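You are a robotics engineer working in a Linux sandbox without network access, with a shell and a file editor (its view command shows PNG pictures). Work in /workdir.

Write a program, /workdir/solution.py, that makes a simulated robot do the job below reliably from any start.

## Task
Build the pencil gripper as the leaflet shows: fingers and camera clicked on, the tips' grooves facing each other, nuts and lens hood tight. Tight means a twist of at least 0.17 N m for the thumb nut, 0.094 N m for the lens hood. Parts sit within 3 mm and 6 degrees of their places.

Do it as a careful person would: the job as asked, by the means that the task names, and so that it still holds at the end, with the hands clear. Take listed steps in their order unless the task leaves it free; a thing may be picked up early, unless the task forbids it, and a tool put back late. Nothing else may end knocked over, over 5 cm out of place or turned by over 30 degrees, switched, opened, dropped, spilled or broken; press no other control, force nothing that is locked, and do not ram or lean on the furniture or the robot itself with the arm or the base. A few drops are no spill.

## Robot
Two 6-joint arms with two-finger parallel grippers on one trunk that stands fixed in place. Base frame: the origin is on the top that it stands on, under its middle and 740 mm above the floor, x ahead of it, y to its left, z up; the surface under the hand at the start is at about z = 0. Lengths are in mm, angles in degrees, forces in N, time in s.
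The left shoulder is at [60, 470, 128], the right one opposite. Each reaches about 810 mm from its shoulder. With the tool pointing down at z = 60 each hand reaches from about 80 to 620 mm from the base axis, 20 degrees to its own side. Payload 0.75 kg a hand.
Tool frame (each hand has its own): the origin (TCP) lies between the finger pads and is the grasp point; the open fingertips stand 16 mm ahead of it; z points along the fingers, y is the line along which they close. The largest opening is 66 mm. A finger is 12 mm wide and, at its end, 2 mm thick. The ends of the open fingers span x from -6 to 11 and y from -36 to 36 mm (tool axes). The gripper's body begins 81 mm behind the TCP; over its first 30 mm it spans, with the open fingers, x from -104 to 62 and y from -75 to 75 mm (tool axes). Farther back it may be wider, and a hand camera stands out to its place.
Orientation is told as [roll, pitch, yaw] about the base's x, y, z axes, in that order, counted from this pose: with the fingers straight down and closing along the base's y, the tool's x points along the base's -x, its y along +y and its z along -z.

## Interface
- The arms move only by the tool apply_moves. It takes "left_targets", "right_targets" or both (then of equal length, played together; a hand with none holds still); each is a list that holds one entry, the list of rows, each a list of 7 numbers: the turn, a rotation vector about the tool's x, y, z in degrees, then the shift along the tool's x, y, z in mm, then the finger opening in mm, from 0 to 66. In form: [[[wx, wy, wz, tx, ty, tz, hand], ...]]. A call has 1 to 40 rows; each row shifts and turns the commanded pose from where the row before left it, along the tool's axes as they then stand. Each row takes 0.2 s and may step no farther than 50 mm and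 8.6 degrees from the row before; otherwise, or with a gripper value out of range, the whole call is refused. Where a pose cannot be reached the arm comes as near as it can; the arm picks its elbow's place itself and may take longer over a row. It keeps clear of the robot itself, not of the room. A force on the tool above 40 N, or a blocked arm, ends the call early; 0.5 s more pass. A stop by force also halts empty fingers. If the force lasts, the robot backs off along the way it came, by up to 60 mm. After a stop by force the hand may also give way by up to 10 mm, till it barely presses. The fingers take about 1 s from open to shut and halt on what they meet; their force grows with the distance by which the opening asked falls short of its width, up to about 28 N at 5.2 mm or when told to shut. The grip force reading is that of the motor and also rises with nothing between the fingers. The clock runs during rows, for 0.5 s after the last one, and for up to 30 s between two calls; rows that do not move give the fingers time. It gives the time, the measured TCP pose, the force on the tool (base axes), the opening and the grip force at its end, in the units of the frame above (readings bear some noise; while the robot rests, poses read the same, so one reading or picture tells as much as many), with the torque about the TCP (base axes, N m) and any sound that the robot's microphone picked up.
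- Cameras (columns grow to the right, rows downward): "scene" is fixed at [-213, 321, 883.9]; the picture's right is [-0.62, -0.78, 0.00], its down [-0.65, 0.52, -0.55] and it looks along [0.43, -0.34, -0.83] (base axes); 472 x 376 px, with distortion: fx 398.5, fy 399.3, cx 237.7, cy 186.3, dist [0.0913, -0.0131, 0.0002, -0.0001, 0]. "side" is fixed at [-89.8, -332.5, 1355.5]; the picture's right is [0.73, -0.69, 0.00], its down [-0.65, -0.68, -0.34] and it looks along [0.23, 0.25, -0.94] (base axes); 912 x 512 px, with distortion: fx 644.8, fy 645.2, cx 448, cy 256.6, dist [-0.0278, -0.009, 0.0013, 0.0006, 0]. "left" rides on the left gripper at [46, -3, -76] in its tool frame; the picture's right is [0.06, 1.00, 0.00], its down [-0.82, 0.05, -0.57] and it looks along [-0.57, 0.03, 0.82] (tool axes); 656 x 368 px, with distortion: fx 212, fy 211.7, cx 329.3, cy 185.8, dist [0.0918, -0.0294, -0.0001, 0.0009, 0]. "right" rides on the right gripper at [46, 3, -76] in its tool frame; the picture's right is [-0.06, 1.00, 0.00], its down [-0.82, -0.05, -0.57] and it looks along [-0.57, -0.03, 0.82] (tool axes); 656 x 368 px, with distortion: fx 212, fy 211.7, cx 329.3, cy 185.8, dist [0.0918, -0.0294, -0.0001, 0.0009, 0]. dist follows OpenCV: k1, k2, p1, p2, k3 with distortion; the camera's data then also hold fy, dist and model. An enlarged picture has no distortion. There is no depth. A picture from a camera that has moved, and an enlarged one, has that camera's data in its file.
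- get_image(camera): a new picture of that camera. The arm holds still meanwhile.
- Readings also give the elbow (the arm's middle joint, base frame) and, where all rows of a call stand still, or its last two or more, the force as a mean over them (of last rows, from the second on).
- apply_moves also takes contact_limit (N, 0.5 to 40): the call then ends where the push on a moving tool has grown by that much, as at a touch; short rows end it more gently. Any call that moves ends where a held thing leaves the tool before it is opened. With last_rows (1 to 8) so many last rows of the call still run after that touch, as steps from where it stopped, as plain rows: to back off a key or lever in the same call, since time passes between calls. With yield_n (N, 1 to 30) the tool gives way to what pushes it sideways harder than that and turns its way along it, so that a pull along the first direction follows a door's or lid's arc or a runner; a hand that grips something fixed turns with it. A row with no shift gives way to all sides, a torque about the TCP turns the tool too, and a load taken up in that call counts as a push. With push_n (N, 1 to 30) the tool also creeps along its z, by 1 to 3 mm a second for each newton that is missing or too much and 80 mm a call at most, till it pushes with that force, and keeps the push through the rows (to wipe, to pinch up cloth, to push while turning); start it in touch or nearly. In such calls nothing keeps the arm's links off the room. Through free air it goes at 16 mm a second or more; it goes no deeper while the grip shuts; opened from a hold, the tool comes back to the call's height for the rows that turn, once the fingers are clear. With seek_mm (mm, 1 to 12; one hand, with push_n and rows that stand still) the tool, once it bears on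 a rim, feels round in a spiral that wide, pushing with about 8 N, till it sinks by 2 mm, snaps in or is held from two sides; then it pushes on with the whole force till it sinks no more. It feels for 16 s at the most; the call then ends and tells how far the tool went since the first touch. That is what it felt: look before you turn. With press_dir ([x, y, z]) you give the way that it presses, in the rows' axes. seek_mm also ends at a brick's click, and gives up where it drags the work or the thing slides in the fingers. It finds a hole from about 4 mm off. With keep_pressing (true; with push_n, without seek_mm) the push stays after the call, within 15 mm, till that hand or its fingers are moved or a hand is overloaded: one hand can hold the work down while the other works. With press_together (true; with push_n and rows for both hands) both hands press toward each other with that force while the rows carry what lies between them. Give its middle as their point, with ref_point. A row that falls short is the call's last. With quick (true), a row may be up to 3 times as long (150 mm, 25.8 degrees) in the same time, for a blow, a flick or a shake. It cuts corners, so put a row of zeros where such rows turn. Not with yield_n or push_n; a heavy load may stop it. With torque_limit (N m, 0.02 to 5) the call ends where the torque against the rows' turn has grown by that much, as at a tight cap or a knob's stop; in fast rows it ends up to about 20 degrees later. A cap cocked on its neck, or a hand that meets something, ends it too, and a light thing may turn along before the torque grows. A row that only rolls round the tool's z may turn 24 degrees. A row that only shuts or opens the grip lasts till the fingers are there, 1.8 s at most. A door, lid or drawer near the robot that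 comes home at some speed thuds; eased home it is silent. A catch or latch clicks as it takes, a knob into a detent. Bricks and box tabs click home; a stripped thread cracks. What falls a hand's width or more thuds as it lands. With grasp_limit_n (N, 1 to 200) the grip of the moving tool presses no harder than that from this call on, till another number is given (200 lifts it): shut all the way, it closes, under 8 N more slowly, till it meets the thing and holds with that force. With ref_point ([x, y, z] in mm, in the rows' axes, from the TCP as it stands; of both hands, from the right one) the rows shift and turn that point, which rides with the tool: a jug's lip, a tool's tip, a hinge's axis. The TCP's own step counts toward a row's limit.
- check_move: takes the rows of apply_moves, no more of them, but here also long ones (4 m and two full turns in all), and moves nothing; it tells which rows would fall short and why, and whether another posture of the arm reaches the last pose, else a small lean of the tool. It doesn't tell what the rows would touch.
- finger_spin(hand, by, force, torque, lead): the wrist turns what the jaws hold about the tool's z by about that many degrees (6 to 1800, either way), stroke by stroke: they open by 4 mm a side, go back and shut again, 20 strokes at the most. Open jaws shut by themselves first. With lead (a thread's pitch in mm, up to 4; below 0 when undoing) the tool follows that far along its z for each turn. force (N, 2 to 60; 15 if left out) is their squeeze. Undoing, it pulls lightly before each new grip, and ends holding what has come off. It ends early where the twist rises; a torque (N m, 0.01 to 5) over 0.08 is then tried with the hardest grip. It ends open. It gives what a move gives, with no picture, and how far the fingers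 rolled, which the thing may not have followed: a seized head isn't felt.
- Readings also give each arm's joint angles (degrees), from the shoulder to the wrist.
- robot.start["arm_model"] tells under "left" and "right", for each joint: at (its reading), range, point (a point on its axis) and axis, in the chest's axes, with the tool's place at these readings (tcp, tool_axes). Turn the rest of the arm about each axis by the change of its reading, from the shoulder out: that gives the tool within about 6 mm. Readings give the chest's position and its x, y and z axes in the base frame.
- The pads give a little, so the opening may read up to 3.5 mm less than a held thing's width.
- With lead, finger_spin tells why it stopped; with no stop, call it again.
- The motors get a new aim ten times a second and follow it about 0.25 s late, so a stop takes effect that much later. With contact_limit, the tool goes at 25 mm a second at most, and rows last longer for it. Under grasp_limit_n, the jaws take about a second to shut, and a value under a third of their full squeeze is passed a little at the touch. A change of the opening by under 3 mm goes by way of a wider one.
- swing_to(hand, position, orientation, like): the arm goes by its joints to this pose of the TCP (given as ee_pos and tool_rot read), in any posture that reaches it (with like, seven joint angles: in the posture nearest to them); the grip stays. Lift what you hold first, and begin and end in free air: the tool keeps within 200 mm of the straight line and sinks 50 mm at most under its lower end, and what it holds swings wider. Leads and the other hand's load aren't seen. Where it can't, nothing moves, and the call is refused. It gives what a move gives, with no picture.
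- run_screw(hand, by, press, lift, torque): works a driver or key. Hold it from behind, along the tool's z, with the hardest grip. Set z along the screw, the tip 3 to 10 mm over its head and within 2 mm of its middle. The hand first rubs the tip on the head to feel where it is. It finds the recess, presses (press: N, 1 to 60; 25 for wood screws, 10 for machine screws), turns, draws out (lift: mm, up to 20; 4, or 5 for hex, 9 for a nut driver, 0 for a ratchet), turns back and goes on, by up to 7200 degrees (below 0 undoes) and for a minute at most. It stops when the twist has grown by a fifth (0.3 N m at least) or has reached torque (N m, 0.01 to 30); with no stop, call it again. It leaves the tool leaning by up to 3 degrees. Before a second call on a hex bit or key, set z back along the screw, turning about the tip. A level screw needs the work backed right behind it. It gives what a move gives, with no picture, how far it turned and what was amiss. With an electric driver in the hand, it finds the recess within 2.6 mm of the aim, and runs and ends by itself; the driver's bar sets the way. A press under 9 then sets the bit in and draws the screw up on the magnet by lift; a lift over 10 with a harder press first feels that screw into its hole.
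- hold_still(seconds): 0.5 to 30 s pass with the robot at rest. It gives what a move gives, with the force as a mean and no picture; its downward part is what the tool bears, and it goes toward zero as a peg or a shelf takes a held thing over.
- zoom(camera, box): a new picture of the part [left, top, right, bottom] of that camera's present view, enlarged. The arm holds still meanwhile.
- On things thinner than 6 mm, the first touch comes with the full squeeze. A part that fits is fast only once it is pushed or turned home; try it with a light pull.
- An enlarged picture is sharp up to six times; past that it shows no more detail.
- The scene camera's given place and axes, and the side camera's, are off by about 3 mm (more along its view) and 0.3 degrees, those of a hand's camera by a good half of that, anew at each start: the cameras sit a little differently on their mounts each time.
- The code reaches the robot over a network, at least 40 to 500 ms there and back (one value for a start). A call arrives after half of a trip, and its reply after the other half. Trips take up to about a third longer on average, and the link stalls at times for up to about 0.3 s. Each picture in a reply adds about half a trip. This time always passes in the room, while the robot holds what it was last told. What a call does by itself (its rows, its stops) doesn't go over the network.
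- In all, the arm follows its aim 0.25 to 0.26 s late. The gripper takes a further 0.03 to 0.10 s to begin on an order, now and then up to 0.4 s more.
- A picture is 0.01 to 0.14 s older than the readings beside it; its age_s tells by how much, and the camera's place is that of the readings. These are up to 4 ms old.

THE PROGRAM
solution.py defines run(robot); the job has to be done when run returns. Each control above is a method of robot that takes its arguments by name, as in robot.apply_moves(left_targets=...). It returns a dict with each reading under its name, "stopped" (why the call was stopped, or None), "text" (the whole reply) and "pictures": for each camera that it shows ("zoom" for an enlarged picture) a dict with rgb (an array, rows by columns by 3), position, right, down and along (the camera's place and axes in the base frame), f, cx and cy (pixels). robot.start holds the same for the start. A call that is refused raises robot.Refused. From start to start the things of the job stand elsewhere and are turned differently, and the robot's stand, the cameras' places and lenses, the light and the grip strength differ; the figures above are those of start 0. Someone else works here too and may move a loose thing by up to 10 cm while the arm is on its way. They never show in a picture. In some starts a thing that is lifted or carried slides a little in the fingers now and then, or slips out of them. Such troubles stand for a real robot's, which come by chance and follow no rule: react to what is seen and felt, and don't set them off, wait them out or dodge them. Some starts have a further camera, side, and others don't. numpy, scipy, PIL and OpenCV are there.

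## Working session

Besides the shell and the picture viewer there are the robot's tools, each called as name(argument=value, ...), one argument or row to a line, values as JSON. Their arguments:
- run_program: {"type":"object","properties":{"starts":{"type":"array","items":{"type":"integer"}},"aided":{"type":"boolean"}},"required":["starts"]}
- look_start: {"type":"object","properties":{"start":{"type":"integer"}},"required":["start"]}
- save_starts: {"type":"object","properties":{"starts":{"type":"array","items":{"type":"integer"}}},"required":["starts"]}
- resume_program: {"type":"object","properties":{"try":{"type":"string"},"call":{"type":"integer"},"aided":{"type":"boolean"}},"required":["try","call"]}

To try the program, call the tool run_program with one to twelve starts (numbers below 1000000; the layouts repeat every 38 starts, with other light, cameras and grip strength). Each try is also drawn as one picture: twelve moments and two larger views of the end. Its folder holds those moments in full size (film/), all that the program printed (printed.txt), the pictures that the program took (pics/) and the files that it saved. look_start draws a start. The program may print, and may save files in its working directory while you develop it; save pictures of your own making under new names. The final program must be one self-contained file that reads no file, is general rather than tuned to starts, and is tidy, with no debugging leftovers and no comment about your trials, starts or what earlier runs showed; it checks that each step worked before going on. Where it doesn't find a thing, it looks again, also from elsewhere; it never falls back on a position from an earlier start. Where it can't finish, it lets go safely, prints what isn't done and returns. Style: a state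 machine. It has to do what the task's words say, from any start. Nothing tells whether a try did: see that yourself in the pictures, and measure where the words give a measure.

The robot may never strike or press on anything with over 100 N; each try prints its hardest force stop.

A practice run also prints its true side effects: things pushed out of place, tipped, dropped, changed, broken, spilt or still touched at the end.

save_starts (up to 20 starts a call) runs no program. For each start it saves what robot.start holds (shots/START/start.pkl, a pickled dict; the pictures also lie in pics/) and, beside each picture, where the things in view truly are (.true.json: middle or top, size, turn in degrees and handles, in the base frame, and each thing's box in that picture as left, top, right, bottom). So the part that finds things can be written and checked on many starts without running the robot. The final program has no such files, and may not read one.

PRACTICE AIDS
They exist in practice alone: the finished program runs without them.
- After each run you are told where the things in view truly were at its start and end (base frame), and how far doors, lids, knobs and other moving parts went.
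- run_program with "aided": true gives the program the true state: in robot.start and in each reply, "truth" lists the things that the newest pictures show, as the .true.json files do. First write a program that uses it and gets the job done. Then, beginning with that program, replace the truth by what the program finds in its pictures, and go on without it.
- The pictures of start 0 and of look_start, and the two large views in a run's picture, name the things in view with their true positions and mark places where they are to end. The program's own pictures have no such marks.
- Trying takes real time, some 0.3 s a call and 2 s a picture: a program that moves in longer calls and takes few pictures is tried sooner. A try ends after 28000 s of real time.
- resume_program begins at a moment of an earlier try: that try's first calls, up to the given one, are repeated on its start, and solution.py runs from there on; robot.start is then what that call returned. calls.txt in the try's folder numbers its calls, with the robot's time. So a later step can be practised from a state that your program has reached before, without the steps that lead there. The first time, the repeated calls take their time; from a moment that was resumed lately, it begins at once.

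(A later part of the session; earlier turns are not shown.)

```bash
cd /workdir/dev; T=../runs/040_start142131/trace.txt; grep -n "== .* 18 " $T | cut -c1-120 | head -50; n=$(grep -n "== start_thread 18" $T | head -1 | cut -d: -f1); sed -n "$((n-14)),$((n+48))p" $T | cut -c1-190
```

```text
1286:[836] == choose 18 cpu 232
1287:[836] == approach 18 cpu 232
1296:[844] == grasp 18 cpu 235
1304:[850] == review 18 cpu 235
1306:[851] == carry 18 cpu 237
1313:[854] == align 18 cpu 238
1323:[860] == insert 18 cpu 240
1326:[861] == press 18 cpu 240
1329:[862] == start_thread 18 cpu 240
1334:[865] == run_down 18 cpu 240
1838:[1368] == recover 18 cpu 244 the hand does not come to rest round the lens hood
1839:[1368] == back_off 18 cpu 244
1843:[1371] == verify 18 cpu 244
1849:[1374] == return_to_thread 18 cpu 245
1853:[1377] == run_down 18 cpu 246
2983:[2506] == recover 18 cpu 253 the lens hood does not come tight
2984:[2506] == back_off 18 cpu 253
2988:[2509] == verify 18 cpu 253
2994:[2512] == recover 18 cpu 254 the lens hood is not fast in its seat
2995:[2512] == choose 18 cpu 254
2996:[2512] == approach 18 cpu 254
3004:[2519] == grasp 18 cpu 257
3012:[2525] == review 18 cpu 257
3014:[2526] == carry 18 cpu 258
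3021:[2529] == align 18 cpu 259
3032:[2536] == insert 18 cpu 260
3034:[2536] == press 18 cpu 260
3037:[2537] == start_thread 18 cpu 260
3042:[2540] == run_down 18 cpu 260
3122:[2619] == tighten 18 cpu 261
3155:[2651] == run_down 18 cpu 261
3210:[2705] == tighten 18 cpu 261
3221:[2715] == secure 18 cpu 261
3222:[2715] == release 18 cpu 261
3226:[2718] == verify 18 cpu 261
[856]      apply l 3 [369.2   3.9 121.4] lag [ 0.   -1.5  -0.5   0.03 -0.08  0.09] F [ 5.7 -6.5  1.6] h 102.6 Mz -0.05 w 20.2 g 27.4 
[857]      apply l 3 [368.4   5.6 123.7] lag [ 0.01 -2.6  -0.43  0.1  -0.01  0.09] F [ 5.4 -6.3 -1.2] h 104.9 Mz -0.11 w 20.2 g 27.2 
[858]      apply l 3 [368.6   4.2 124.3] lag [ 0.01 -1.48 -0.39  0.07 -0.3   0.09] F [ 0.2 -0.6 -0.1] h 105.5 Mz -0.07 w 20.2 g 26.8 
[859]   fit left lens hood q 0.74 n 1111 f 698 moved [-0.08  0.09  0.37  0.29  0.14  0.02] 
[859]   fit left base q 0.87 n 306 f 698 moved [-0.21  0.02 -0.11  0.    0.05  0.06] 
[859]   fit left slotted cover q 0.60 n 864 f 698 moved [-0.03 -0.05  0.07  0.03 -0.   -0.01] 
[859]   fit left camera q 0.80 n 628 f 698 moved [-0.55  0.18 -0.15  0.13  0.86 -0.15] 
[860]      apply l 3 [368.9   4.  116.7] lag [ 0.02 -0.16 -0.41 -0.02  0.08  0.09] F [ 0.2 -0.3  2.8] h 98.0 Mz -0.04 w 20.2 g 26.5 
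[860] == insert 18 cpu 240
[860]    part vs seat [-0.18 -0.14  5.5   0.7  -0.16 -0.05] in hand [0.07 0.12 0.52 0.06 0.72 0.02]
[861]      apply l 6 [368.6   5.  114.1] lag [ 0.02 -2.11 -0.13  0.01 -0.18 -0.27] F [  9.7 -12.    4.6] h 95.4 Mz -0.07 w 20.0 g 26.9 
[861] == press 18 cpu 240
[861]    part vs seat [ 0.45  0.28  2.92 -0.33  0.08  0.11] in hand [0.07 0.12 0.52 0.06 0.72 0.02]
[862]      apply l 5 [369.    3.9 114.3] lag [-0.03  0.28 -1.12  0.19  0.05 -0.3 ] F [-4.   5.3  5. ] h 95.6 Mz -0.09 w 20.2 g 26.5 
[862] == start_thread 18 cpu 240
[862]    part vs seat [-0.34 -0.79  3.08 -0.7   0.19  0.15] in hand [0.07 0.12 0.52 0.06 0.72 0.02]
[863]      apply l 3 [368.9   3.8 114.2] lag [ 0.   -0.34 -0.42 -0.04 -0.01  0.08] F [ 1.3 -0.8  8.4] h 95.5 Mz -0.07 w 20.2 g 26.8 
[864]      apply l 3 [369.5   3.4 113.3] lag [ 0.01 -0.44 -0.42 -0.04  0.2   0.06] F [-1.5  1.6  2.4] h 94.6 Mz 0.04 w 30.2 g 0.1 
[865]      apply l 5 [366.8  -0.9 112.7] lag [ 0.18 -0.77 -0.18 -0.13 -0.15  0.05] F [-11.   15.6  -3.9]  Mz -0.03 w 30.2 g 0.0 
[865] == run_down 18 cpu 240
[866]      apply l 1 [365.9  -1.2 112.7] lag [ 0.05 -1.57 -0.2  -0.03 -0.18  0.  ] F [ 3.  -3.5  1.6]  Mz -0.05 w 30.2 g 0.0 
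[867]      apply l 3 [366.   -1.5 112.7] lag [ 0.02 -1.57 -0.21  0.05 -0.09 -0.07] F [ 4.5 -6.4  2.3]  Mz -0.01 w 30.2 g 0.1 
[868]      apply l 2 [365.4  -2.5 111.5] lag [-0.06 -1.58 -0.42 -0.03  0.21 -0.46] F [  7.4 -10.7   3.7]  Mz 0.06 w 30.0 g 0.0 
[869]      apply l 3 [365.1  -1.1 112.1] lag [ 0.   -2.76 -0.28 -0.27  0.1   0.06] F [ 4.  -6.7 -1.8]  Mz 0.0 w 30.0 g 0.0 
[870]      apply l 1 [365.2  -1.  112.6] lag [ 0.01 -1.6  -0.21  0.04 -0.18 -0.  ] F [-2.8  3.5 -1.7]  Mz -0.02 w 30.0 g 0.1 
[871]      apply l 3 [365.2  -0.9 112.8] lag [ 0.01 -1.6  -0.17  0.04 -0.23 -0.  ] F [-1.7  2.6 -1.9]  Mz 0.02 w 30.0 g 0.1 
[872]      apply l 3 [364.9  -1.2 112.8] lag [ 0.   -1.58 -0.19 -0.06 -0.17 -0.01] F [ 2.9 -4.6  1.1]  Mz 0.02 w 20.5 g 27.3 
[873]      apply l 1 [365.4  -1.3 112.7] lag [ 0.03 -0.3  -0.2  -0.04 -0.07  0.  ] F [-4.8  6.8  2.3]  Mz -0.01 w 20.5 g 27.0 
[874]      apply l 2 [365.4  -1.3 112.8] lag [ 0.03 -0.29 -0.19 -0.04 -0.07 -0.09] F [-6.2  9.6  1.6]  Mz 0.01 w 20.5 g 26.7 {'torque_limit': 0.08}
[875]      apply l 1 [365.5  -1.1 113.4] lag [ 0.02 -1.63 -0.01  0.06 -0.27 -0.09] F [ 2.5 -2.2  0.5]  Mz -0.01 w 20.5 g 27.4 
[876]      apply l 3 [365.8  -1.1 114.5] lag [ 0.02 -1.62  0.18  0.13 -0.38 -0.09] F [-7.  10.6 -4. ]  Mz -0.05 w 29.4 g 0.0 
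[877]      apply l 2 [365.   -1.4 109.3] lag [-0.01 -1.6  -0.86 -0.03  0.47 -0.19] F [  9.9 -13.7   4.4]  Mz 0.03 w 29.4 g 0.0 
[878]      apply l 3 [365.6  -0.6 109.8] lag [ 0.02 -3.04 -0.28 -0.14  0.1   0.04] F [ 4.3 -6.4 -2. ]  Mz 0.0 w 29.4 g 0.1 
[879]      apply l 3 [365.3  -0.1 111.5] lag [ 0.03 -3.09 -0.07 -0.05 -0.46  0.03] F [ 2.  -2.8 -3. ]  Mz -0.02 w 29.4 g 0.0 
[880]      apply l 1 [365.6  -0.  111.9] lag [ 0.01 -1.7  -0.24  0.07 -0.12  0.03] F [-3.3  3.8 -3.6]  Mz 0.0 w 29.4 g 0.1 
[881]      apply l 3 [365.5  -0.1 112.1] lag [ 0.01 -1.68 -0.23  0.07 -0.11  0.03] F [-3.3  5.3 -2.7]  Mz -0.02 w 29.4 g 0.1 
[882]      apply l 3 [365.4  -0.3 112. ] lag [ 0.01 -1.64 -0.34 -0.03  0.01  0.03] F [  8.4 -11.8   5. ]  Mz 0.0 w 20.5 g 27.2 
[883]      apply l 1 [365.5  -0.2 112.1] lag [ 0.03 -0.21 -0.46 -0.02  0.11  0.  ] F [-9.7 13.5 -0.4]  Mz 0.0 w 20.2 g 26.9 
[884]      apply l 2 [365.4  -0.3 112.1] lag [ 0.01 -0.25 -0.4  -0.02  0.05 -0.09] F [-8.5 14.2 -0.4]  Mz -0.02 w 20.2 g 27.0 {'torque_limit': 0.08}
[885]      apply l 1 [365.2  -0.4 112.1] lag [-0.05 -1.73 -0.34  0.09  0.   -0.11] F [ 3.6 -5.7  0.5]  Mz -0.01 w 20.2 g 26.7 
[886]      apply l 3 [365.4  -0.2 113.4] lag [-0.02 -1.71 -0.13  0.09 -0.2  -0.1 ] F [-6.6  9.8 -3.3]  Mz 0.04 w 29.4 g 0.0 
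[887]      apply l 2 [365.1  -0.7 114.1] lag [-0.03 -1.74  0.07 -0.04 -0.28 -0.21] F [ 2.3 -4.2  0.8]  Mz 0.03 w 29.4 g 0.0 
[888]      apply l 3 [365.2  -0.6 114.1] lag [-0.04 -1.71  0.    0.   -0.25 -0.21] F [ 0.8 -1.6 -0.1]  Mz -0.02 w 20.2 g 27.2 
[889]      apply l 1 [365.4  -0.8 113.9] lag [-0.05 -0.13 -0.34  0.08  0.11 -0.21] F [-8.3 12.1  0.6]  Mz 0.0 w 20.2 g 26.7 
[890]      apply l 2 [365.4  -0.8 113.8] lag [-0.05 -0.15 -0.31  0.08  0.09 -0.32] F [-7.1  8.8  1.2]  Mz -0.02 w 20.0 g 27.3 {'torque_limit': 0.08}
[891]      apply l 1 [365.2  -0.9 114.6] lag [-0.02 -1.73 -0.12 -0.08 -0.09 -0.12] F [ 3.5 -5.5  1.3]  Mz 0.03 w 20.0 g 26.5 
[892]      apply l 3 [365.5  -0.8 115. ] lag [-0.04 -1.7  -0.1   0.07 -0.08 -0.12] F [-3.6  6.  -3.2]  Mz -0.02 w 30.0 g 0.0 
[893]      apply l 2 [365.2  -0.6 114.7] lag [-0.06 -1.66 -0.21  0.08 -0.07  0.  ] F [  7.4 -11.2   4.3]  Mz -0.02 w 30.0 g 0.1 
[894]      apply l 3 [365.   -1.  114.8] lag [-0.03 -1.69 -0.14 -0.11 -0.08  0.  ] F [0.2 0.3 0.4]  Mz 0.0 w 20.0 g 26.8 
[895]      apply l 1 [365.1  -0.9 114.6] lag [-0.05 -0.33 -0.12 -0.01 -0.09 -0.  ] F [-6.   8.6  0.4]  Mz -0.03 w 20.0 g 27.1 
[896]      apply l 2 [365.2  -0.9 114.6] lag [-0.04 -0.33 -0.12 -0.02 -0.09  0.09] F [-5.2  7.1  1.3]  Mz 0.01 w 20.0 g 27.1 {'torque_limit': 0.08}
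[897]      apply l 1 [365.   -0.9 116.2] lag [-0.06 -1.71  0.2  -0.02 -0.38  0.11] F [ 4.6 -6.1  2.4]  Mz -0.03 w 20.0 g 27.2 
[898]      apply l 3 [365.2  -1.  116.1] lag [-0.07 -1.7   0.17  0.06 -0.3   0.11] F [ 4.5 -6.7  2.4]  Mz -0.02 w 30.0 g 0.0 
[899]      apply l 2 [365.2  -0.9 116.1] lag [-0.07 -1.67  0.11  0.06 -0.27  0.23] F [ 4.5 -6.1  2.5]  Mz 0.03 w 30.0 g 0.1 
[900]      apply l 3 [365.4  -0.9 112.7] lag [ 0.04 -0.39 -0.55 -0.25  0.18  0.04] F [-3.5  5.7 -0.2]  Mz -0.01 w 30.0 g 0.1 
[901]      apply l 1 [365.8  -0.7 111.7] lag [ 0.03 -1.7  -0.48  0.04  0.07  0.  ] F [-4.1  7.3 -3.4]  Mz -0.02 w 30.0 g 0.0 
[902]      apply l 3 [365.8  -0.7 112.1] lag [ 0.02 -1.69 -0.4   0.07  0.02  0.  ] F [-5.6  9.  -4.1]  Mz -0.02 w 30.0 g 0.1 
[903]      apply l 3 [365.4  -1.  112.6] lag [ 0.01 -1.7  -0.3  -0.05 -0.07  0.03] F [-5.6  8.  -1.2]  Mz -0.02 w 20.0 g 27.0 
[904]      apply l 1 [365.5  -1.1 112.3] lag [ 0.01 -0.5   0.1  -0.03 -0.33  0.03] F [-10.6  15.    0.3]  Mz 0.0 w 20.0 g 26.8 
[905]      apply l 2 [365.7  -1.2 112.3] lag [ 0.02 -0.6   0.29 -0.03 -0.45  0.15] F [-10.1  14.6   0.7]  Mz 0.0 w 20.0 g 26.7 {'torque_limit': 0.08}
[906]      apply l 1 [365.5  -1.  112.1] lag [ 0.02 -1.34 -0.39 -0.02  0.04  0.15] F [  9.7 -13.3   9.3]  Mz -0.01 w 20.0 g 27.4 
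[907]      apply l 3 [365.6  -0.9 113. ] lag [ 0.   -1.25 -0.41  0.05  0.02  0.15] F [-6.  9. -3.]  Mz 0.0 w 30.0 g 0.1 
[908]      apply l 2 [365.6  -0.8 113.9] lag [ 0.01 -1.26 -0.21  0.05 -0.17  0.27] F [-8.1 12.9 -4.7]  Mz 0.02 w 30.0 g 0.0 
```

```bash
cd /workdir; ls; ls runs/040_start308201 | head -100 | tr '\n' ' '
```

```text
dev
dev_023
dev_024
dev_025
dev_028
dev_031
dev_037
dev_038
pics
runs
shots
solution.py
start0
calls.txt film film.png ground_0060.png ground_0199.png ground_0450.png ground_0576.png ground_0587.png ground_0598.png ground_0609.png ground_0620.png ground_0631.png ground_0642.png ground_0653.png ground_0664.png ground_0675.png ground_0686.png ground_0697.png ov_0013_001_pan.jpg ov_0018_002_pan.jpg ov_0023_003_pan.jpg ov_0028_004_pan.jpg ov_0033_005_pan.jpg ov_0040_006_pan.jpg ov_0045_007_pan.jpg ov_0050_008_pan.jpg ov_0055_009_pan.jpg ov_0060_010_pan.jpg ov_0077_011_board.jpg ov_0085_012_board.jpg ov_0088_013_board.jpg ov_0095_014_board.jpg ov_0097_015_board.jpg ov_0102_016_board.jpg ov_0108_017_board.jpg ov_0117_018_board.jpg ov_0120_019_motor.jpg ov_0129_020_motor.jpg ov_0132_021_motor.jpg ov_0135_022_motor.jpg ov_0137_023_motor.jpg ov_0145_024_motor.jpg ov_0148_025_ring.jpg ov_0156_026_ring.jpg ov_0159_027_ring.jpg ov_0162_028_ring.jpg ov_0177_029_ring.jpg ov_0180_030_shell.jpg ov_0199_031_pan.jpg ov_0202_032_shell.jpg ov_0210_033_shell.jpg ov_0213_034_shell.jpg ov_0213_035_ring.jpg ov_0216_036_shell.jpg ov_0216_037_ring.jpg ov_0231_038_shell.jpg ov_0235_039_guide.jpg ov_0243_040_guide.jpg ov_0247_041_guide.jpg ov_0247_042_base.jpg ov_0247_043_shell.jpg ov_0251_044_guide.jpg ov_0251_045_shell.jpg ov_0262_046_guide.jpg ov_0268_047_pinion.jpg ov_0278_048_pinion.jpg ov_0282_049_pinion.jpg ov_0282_050_guide.jpg ov_0282_051_motor.jpg ov_0286_052_pinion.jpg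 ov_0286_053_guide.jpg ov_0286_054_motor.jpg ov_0296_055_pinion.jpg ov_0300_056_jaw.jpg ov_0308_057_jaw.jpg ov_0312_058_jaw.jpg ov_0312_059_guide.jpg ov_0312_060_pinion.jpg ov_0315_061_jaw.jpg ov_0315_062_guide.jpg ov_0315_063_pinion.jpg ov_0319_064_jaw.jpg ov_0319_065_guide.jpg ov_0319_066_pinion.jpg ov_0321_067_jaw.jpg ov_0321_068_guide.jpg ov_0321_069_pinion.jpg ov_0323_070_jaw.jpg ov_0323_071_guide.jpg ov_0323_072_pinion.jpg ov_0333_073_jaw.jpg ov_0336_074_jaw.jpg ov_0344_075_jaw.jpg ov_0347_076_jaw.jpg ov_0347_077_guide.jpg ov_0347_078_pinion.jpg ov_0354_079_jaw.jpg ov_0354_080_guide.jpg ov_0354_081_pinion.jpg ov_0364_082_jaw.jpg 
```

```bash
cd /workdir/dev; cat p_find.py
```

```text
from p_sight import *

# ---------------------------------------------------------------- finding things

def likely_places(picture, kind, colours, free, scale):
    """Pixels round which edges of all directions and the kind's tints lie thick; scale is in pixels to the mm."""
    gx, gy = (cv2.Scharr(cv2.resize(picture.tone, colours.shape[1::-1], interpolation=cv2.INTER_AREA), -1, *way) / 32
              for way in ((1, 0), (0, 1)))
    tensor = np.dstack([(gx * gx).sum(2), (gx * gy).sum(2), (gy * gy).sum(2)])
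    tinted = cv2.dilate(np.max([likeness(colours, tint) for tint in kind.tints], 0), np.ones((3, 3)))
    weight, size = free * tinted / (tensor[..., 0] + tensor[..., 2] + 0.1), 0.45 * kind.radius * scale / COARSE
    xx, xy, yy = cv2.GaussianBlur(tensor * weight[..., None], (0, 0), size, borderType=cv2.BORDER_CONSTANT).transpose(2, 0, 1)
    corner = ((xx + yy) / 2 - np.hypot((xx - yy) / 2, xy)) * size
    vs, us = np.nonzero((corner >= cv2.dilate(corner, np.ones((2 * int(size) + 1,) * 2))) & (corner > 0.12))
    return (np.c_[us, vs][np.argsort(-corner[vs, us])[:6]] + 0.5) * COARSE - 0.5


def on_plane(picture, camera, pixel, height):
    ray = camera[:3, :3] @ np.r_[picture.rays(pixel), 1]
    return camera[:3, 3] + ray * (height - camera[2, 3]) / ray[2]


class Sighting:
    """A fit of a kind that lies on the table in one of its lays, or is propped (lay None).
    Of two readings of one place, that with more edges to show is worth more."""

    def __init__(self, kind, T, fit, score, lay):
        self.kind, self.T, self.fit, self.score, self.lay = kind, T, fit, score, lay
        self.middle, self.worth = carry(T, kind.centre), (score - FOUND) * np.sqrt(fit.length)

    def enter(self, eye, picture, thing=None):
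        """Makes it a thing of the cell, or what is known of this thing."""
        thing = thing or eye.cell.add(self.kind, self.T, 0)
        thing.put_down(None, self.T, spread(50, 30) if self.lay is None else on_table(self.T, 50, 30), self.lay is None)
        thing.score, thing.resting = self.score, self.kind.rest is not None and self.lay is self.kind.lays[0]
        eye.accept(picture, thing, self.fit, self.kind.centre, self.kind.radius)
        return thing


def table_sightings(eye, picture, screen, kind, pixel, lay):
    """Tries the kind near the pixel, lying in this way and turned every way."""
    camera, shape, centre, trials = eye.place(picture), kind.shape_at(lay), carry(lay, kind.centre), []
    spot = on_plane(picture, camera, pixel, centre[2])
    size = kind.radius * picture.f / norm(spot - camera[:3, 3])
    shrink, period = int(np.clip(size / 22, 2, 5)), 360 if lean_of(lay) > 1 else kind.period
    for yaw in np.linspace(0, period, int(period * DEG * size / (2.6 * shrink)) + 1, endpoint=False):
        T = at(*spot[:2], 0, yaw) @ at(*-centre[:2]) @ lay
        for score, shift, _ in slide(picture, shape, inv(camera) @ T, 0.8 * size + 8, screen, shrink, 1):
            if score > 0.33:
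                trials.append((score, pose(on_plane(picture, camera, pixel + shift, centre[2]) - spot) @ T))
    for _, T in sorted(trials, key=lambda trial: -trial[0])[:4]:
        H = adjoint(inv(T)) @ eye.frame.motion()
        doubt = H @ eye.cell.estimate.cov @ H.T + on_table(T, 6, 8)
        fit = refine(picture, shape, inv(camera) @ T, inv(camera) @ T, doubt, screen, 3 + 2 * shrink, 4)
        yield Sighting(kind, T, fit, eye.rate(picture, shape, fit, screen), lay)


def ranked(sightings):
    return sorted((each for each in sightings if each.worth > 0), key=lambda each: -each.worth)


def see_again(eye, picture):
    """Sees again the known things in the picture. Tells which of them should show well and don't."""
    missing = []
    for thing in sorted(eye.cell.lying(), key=lambda thing: -thing.kind.radius):
        share = eye.in_view(picture, thing)
        if share > 0.6 and eye.recognise(picture, thing) < 0.25 and share > 0.9:
            missing.append(thing)
    return missing


def scan(eye, picture, wanted, tipped=()):
    """Adds things of the wanted kinds, of which some may have tipped over.
    A thing of a poor score gives way to a better reading of the same place."""
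    cell = eye.cell
    colours, scale = eye.colours(picture, picture.coarse()), picture.f / eye.frame.pose()[2, 3]
    for small in (False, True):
        doubtful = [thing for thing in cell.lying() if thing.score < SURE and thing.kind.radius <= 50]
        screen = eye.screen(picture, doubtful)
        free = 1 - cv2.dilate(covered(picture, screen), np.ones((3, 3)))
        if small:
            free *= 1 - too_broad(clutter(eye, picture, screen))
        for each in ranked(each for kind in wanted if (kind.radius <= 50) == small
                           for pixel in likely_places(picture, kind, colours, free, scale)
                           for lay in (kind.lays if kind in tipped else kind.lays[:1])
                           for each in table_sightings(eye, picture, screen, kind, pixel, lay)):
            centre = carry(eye.place(picture) @ each.fit.T, each.kind.centre)
            rivals = [thing for thing in cell.things if thing.holds(centre, 4)]
            if all(thing in doubtful and thing.score < each.score - 0.03 for thing in rivals):
                cell.things = [thing for thing in cell.things if thing not in rivals]
                each.enter(eye, picture)


def sides_of(kind, step):
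    """Directions, step radians apart, from which the kind can be seen; those that look alike count once."""
    index = np.arange(int(4 * np.pi / step ** 2)) + 0.5
    z, angle = 1 - 2 * index / len(index), index * np.pi * (3 - np.sqrt(5))
    likes, kept = np.array(kind.likes)[:, :3, :3], np.zeros((0, 3))
    for way in np.c_[np.sqrt(1 - z * z) * np.cos(angle), np.sqrt(1 - z * z) * np.sin(angle), z]:
        if not (kept @ (likes @ way).T > np.cos(0.7 * step)).any():
            kept = np.r_[kept, [way]]
    return kept


def unexplained(picture, known):
    """The picture with little heed for the edges of the known shape."""
    marks = np.zeros(picture.size[::-1], np.uint8)
    us, vs = picture.project(outline(known, SAME, picture, None, 2)[0]).round().astype(int).clip(0, picture.size - 1).T
    marks[vs, us] = 1
    return picture.heeding(1 - 0.75 * cv2.dilate(marks, round_kernel(7)))


def propped_sightings(eye, picture, screen, kind, spot):
    """Tries the kind with its middle near the spot, turned every way in space. The picture heeds no known edges."""
    camera, middle, trials = eye.place(picture), pose(kind.centre), []
    spot, shape = carry(inv(camera), spot), kind.shape.placed(inv(middle))
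    size = kind.radius * picture.f / norm(spot)
    shrink, spins = int(np.clip(size / 14, 1, 10)), np.arange(0, 360, 10) * DEG
    for way in sides_of(kind, 0.3):
        facing = aligning(way, -unit(spot))
        for score, shift, spin in slide(picture, shape, pose(spot) @ facing, 0.7 * size + 8, None, shrink, 1, spins):
            trials.append((score, shifted_in_view(picture, pose(spot, rot(unit(spot) * spin)) @ facing, shift)))
    for _, T in sorted(trials, key=lambda trial: -trial[0])[:8]:
        doubt = spread((4, 4, 0.06 * norm(spot)), 12, middle @ aligning((0, 0, 1), unit(T[:3, 3]) @ T[:3, :3]))
        T = start = T @ inv(middle)
        for reach in (4 + 2 * shrink, 6):
            fit = refine(picture, kind.shape, T, start, doubt, screen, reach, 4)
            T = fit.T
        yield Sighting(kind, camera @ T, fit, eye.rate(picture, kind.shape, fit, screen, False), None)


def propped_guesses(eye, picture, kind, terrain):
    """The few places of a panorama where the kind most likely lies on other things."""
    known, camera, sightings = eye.screen(picture), eye.place(picture), []
    picture = unexplained(picture, known)
    colours = eye.colours(picture, picture.coarse())
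    heed = cv2.resize(picture.heed ** 2, colours.shape[1::-1], interpolation=cv2.INTER_AREA)
    free = heed * (1 - too_broad(clutter(eye, picture, known)))
    for pixel in likely_places(picture, kind, colours, free, picture.f / (camera[2, 3] - 40)):
        for height in (15, 65, 110, 150):
            spot = on_plane(picture, camera, pixel, height)
            if terrain.clearance(ring(disc(kind.radius), 0) + spot, 12) < 25 + 0.5 * kind.radius:
                tried = propped_sightings(eye, picture, known, kind, spot)
                sightings += [each for each in tried if terrain.bears(kind, each.T, 20)]
    best = []
    for each in sorted(sightings, key=lambda each: -each.score):
        if each.score > 0.3 and all(norm(each.middle - other.middle) > 30 for other in best):
            best.append(each)
    return best[:3]


def study(eye, kind, T, terrain):
    """Looks closely where the kind seems to lie at T, and enters the best reading: on the table, or on other things."""
    picture, middle = eye.aim(carry(T, kind.shape.corners()), 20 + 0.3 * kind.radius), carry(T, kind.centre)
    see_again(eye, picture)
    screen, pixel = eye.screen(picture), picture.project(carry(inv(eye.place(picture)), middle))
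    lying = ranked(each for lay in kind.lays for each in table_sightings(eye, picture, screen, kind, pixel, lay)
                   if not any(thing.holds(each.middle, 0) for thing in eye.cell.things))
    propped = ranked(each for each in propped_sightings(eye, unexplained(picture, screen), screen, kind, middle)
                     if terrain.bears(kind, each.T, 8) and all(each.fit.quality > other.fit.quality + 0.05 for other in lying[:1]))
    return any(each.enter(eye, picture) for each in ranked(lying[:1] + propped[:1])[:1])


def confirm(eye, part):
    """Looks closely at a loose part and at its neighbours. Tells whether it is there, be it turned or tipped over."""
    kind, picture = part.kind, eye.aim(part.corners(), 22)
    looser = spread(3, 6, pose(kind.centre)) if part.propped else on_table(part.pose(), 6, 10)
    fit, screen = eye.refit(picture, part, [(SAME, looser)]), eye.screen(picture, [part])
    score = eye.rate(picture, part.shape(), fit, screen, not part.propped)
    score = np.clip(fit.quality - CLEAR + FOUND, score, score + 0.2)
    pixel = picture.project(carry(inv(eye.place(picture)), part.middle()))
    others = ranked(each for lay in kind.lays if not part.propped
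                    for each in table_sightings(eye, picture, screen, kind, pixel, lay))
    if others and others[0].worth > 1.15 * Sighting(kind, part.pose(), fit, score, None).worth:
        others[0].enter(eye, picture, part)
    elif score < FOUND or not eye.see(picture, part, fit=fit):
        return False
    for thing in eye.cell.lying():
        if thing is not part and thing.kind is not BASE and eye.in_view(picture, thing) > 0.6:
            eye.recognise(picture, thing)
    return True


def round_kernel(size):
    return cv2.getStructuringElement(cv2.MORPH_ELLIPSE, (size, size))


def clutter(eye, picture, known):
    """The coarse pixels that show neither bare table, nor a mere line on it, nor the known shape."""
    edges = norm(np.dstack([cv2.Scharr(picture.tone, -1, 1, 0), cv2.Scharr(picture.tone, -1, 0, 1)])) / 32 > 0.4
    busy = cv2.resize(edges.astype(np.float32), tuple(picture.size // COARSE), interpolation=cv2.INTER_AREA) > 0.3
    busy |= likeness(eye.colours(picture, picture.coarse()), 'table') < 0.2
    busy = (busy & (cv2.dilate(covered(picture, known), round_kernel(11)) == 0)).astype(np.uint8)
    return cv2.morphologyEx(cv2.morphologyEx(busy, cv2.MORPH_CLOSE, round_kernel(17)), cv2.MORPH_OPEN, round_kernel(13))


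def too_broad(busy):
    """The clutter that is too broad to be a small part, as a printed card is."""
    core = (cv2.blur(busy.astype(np.float32), (61, 31)) > 0.8).astype(np.uint8)
    return cv2.dilate(core, np.ones((35, 65))) * cv2.morphologyEx(busy, cv2.MORPH_CLOSE, round_kernel(31))


class Ground:
    """Where the table has been seen bare, and where something stands that is none of the known things."""
    CORNER, SIZE, STEP = np.array([-200, -900]), np.array([1100, 1800]), 4

    def __init__(self):
        self.seen, self.bare = np.zeros((2, *self.SIZE // self.STEP), bool)
        self.wall = np.zeros(self.seen.shape, np.float32)

    def mark(self, eye, picture, camera):
        busy = clutter(eye, picture, sum(thing.shape().placed(inv(camera) @ thing.pose()) for thing in eye.cell.things))
        cells = (np.indices(self.seen.shape).transpose(1, 2, 0) + 0.5) * self.STEP + self.CORNER
        pixels = picture.project(carry(inv(camera), np.pad(cells, ((0, 0), (0, 0), (0, 1)))))
        seen = picture.inside(pixels, 12)
        self.seen |= seen
        self.bare |= seen & (picture.sample(pixels / COARSE, cv2.dilate(busy, round_kernel(3)))[..., 0] == 0)
        self.find_wall()

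    def find_wall(self):
        """Behind the last bare place, a card may lean."""
        rows = np.arange(len(self.bare), dtype=np.float32)[:, None]
        last = np.where(self.seen.any(0), (self.bare * rows).max(0, keepdims=True), len(rows)).astype(np.float32)
        last = cv2.morphologyEx(last, cv2.MORPH_OPEN, np.ones((1, 21)))
        self.wall = np.clip((rows - np.maximum(last, (440 - self.CORNER[0]) / self.STEP)) * self.STEP * 1.85, 0, 268)

    def heights(self, unknown):
        """Things of no known kind are taken to be this high."""
        height = np.maximum(self.wall, unknown * (self.seen & ~self.bare & (self.wall == 0)))
        return np.maximum(height, cv2.dilate(self.wall * (self.wall > 65), np.ones((5, 5))))

    def walled(self, point):
        return self.wall[tuple(np.clip((point[:2] - self.CORNER) // self.STEP, 0, np.array(self.wall.shape) - 1).astype(int))] > 25


def covered(picture, shape):
    """The coarse pixels that the shape, given in the camera's axes, covers."""
    width, height = picture.size // COARSE
    pixels = (np.dstack(np.meshgrid(np.arange(width), np.arange(height))).reshape(-1, 2) + 0.5) * COARSE - 0.5
    return (shape.cast(picture.rays(pixels))[1] >= 0).reshape(height, width).astype(np.float32)


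class Cell:
    """The robot and all that it knows of its table."""

    def __init__(self, robot):
        self.link, self.estimate, self.ground, self.things = Link(robot), Estimate(), Ground(), []
        self.arms = self.link.arms = [Arm(self.link, self.estimate, side) for side in ('left', 'right')]
        for arm in self.arms:
            arm.eye = Eye(self, arm)
            self.add(PEDESTAL, at(*arm.shoulder[:2, 3]), 0)
        self.add(POLE, at(), 0)

    def add(self, kind, T, doubt):
        self.things.append(Thing(self.estimate, kind, None, T, doubt))
        return self.things[-1]

    def lying(self):
        """The base and the loose parts."""
        return [thing for thing in self.things if thing.parent is None and (thing.kind.grips or thing.kind is BASE)]

    def take_up(self, part, arm, turn, hold):
        """The fingers have shut on the part: they centre it and square it, and leave the rest of its pose as it was.
        From here on its axes are those of the turn of its symmetry that the hold goes by."""
        if part.resting:
            self.add(part.kind.rest, part.pose(), on_table(part.pose(), 1.5, 2))
        off = twist_between(PADS, inv(arm.pose()) @ part.pose() @ turn @ hold @ PADS) * (1, 0, 1, 0, 1, 0)
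        part.resting, part.held = False, True
        part.put(arm.tool, twisted(PADS, off) @ inv(hold @ PADS), spread(0.1, 0.3))
        part.loosen(in_hand(part, 0.4, 1.0))
```

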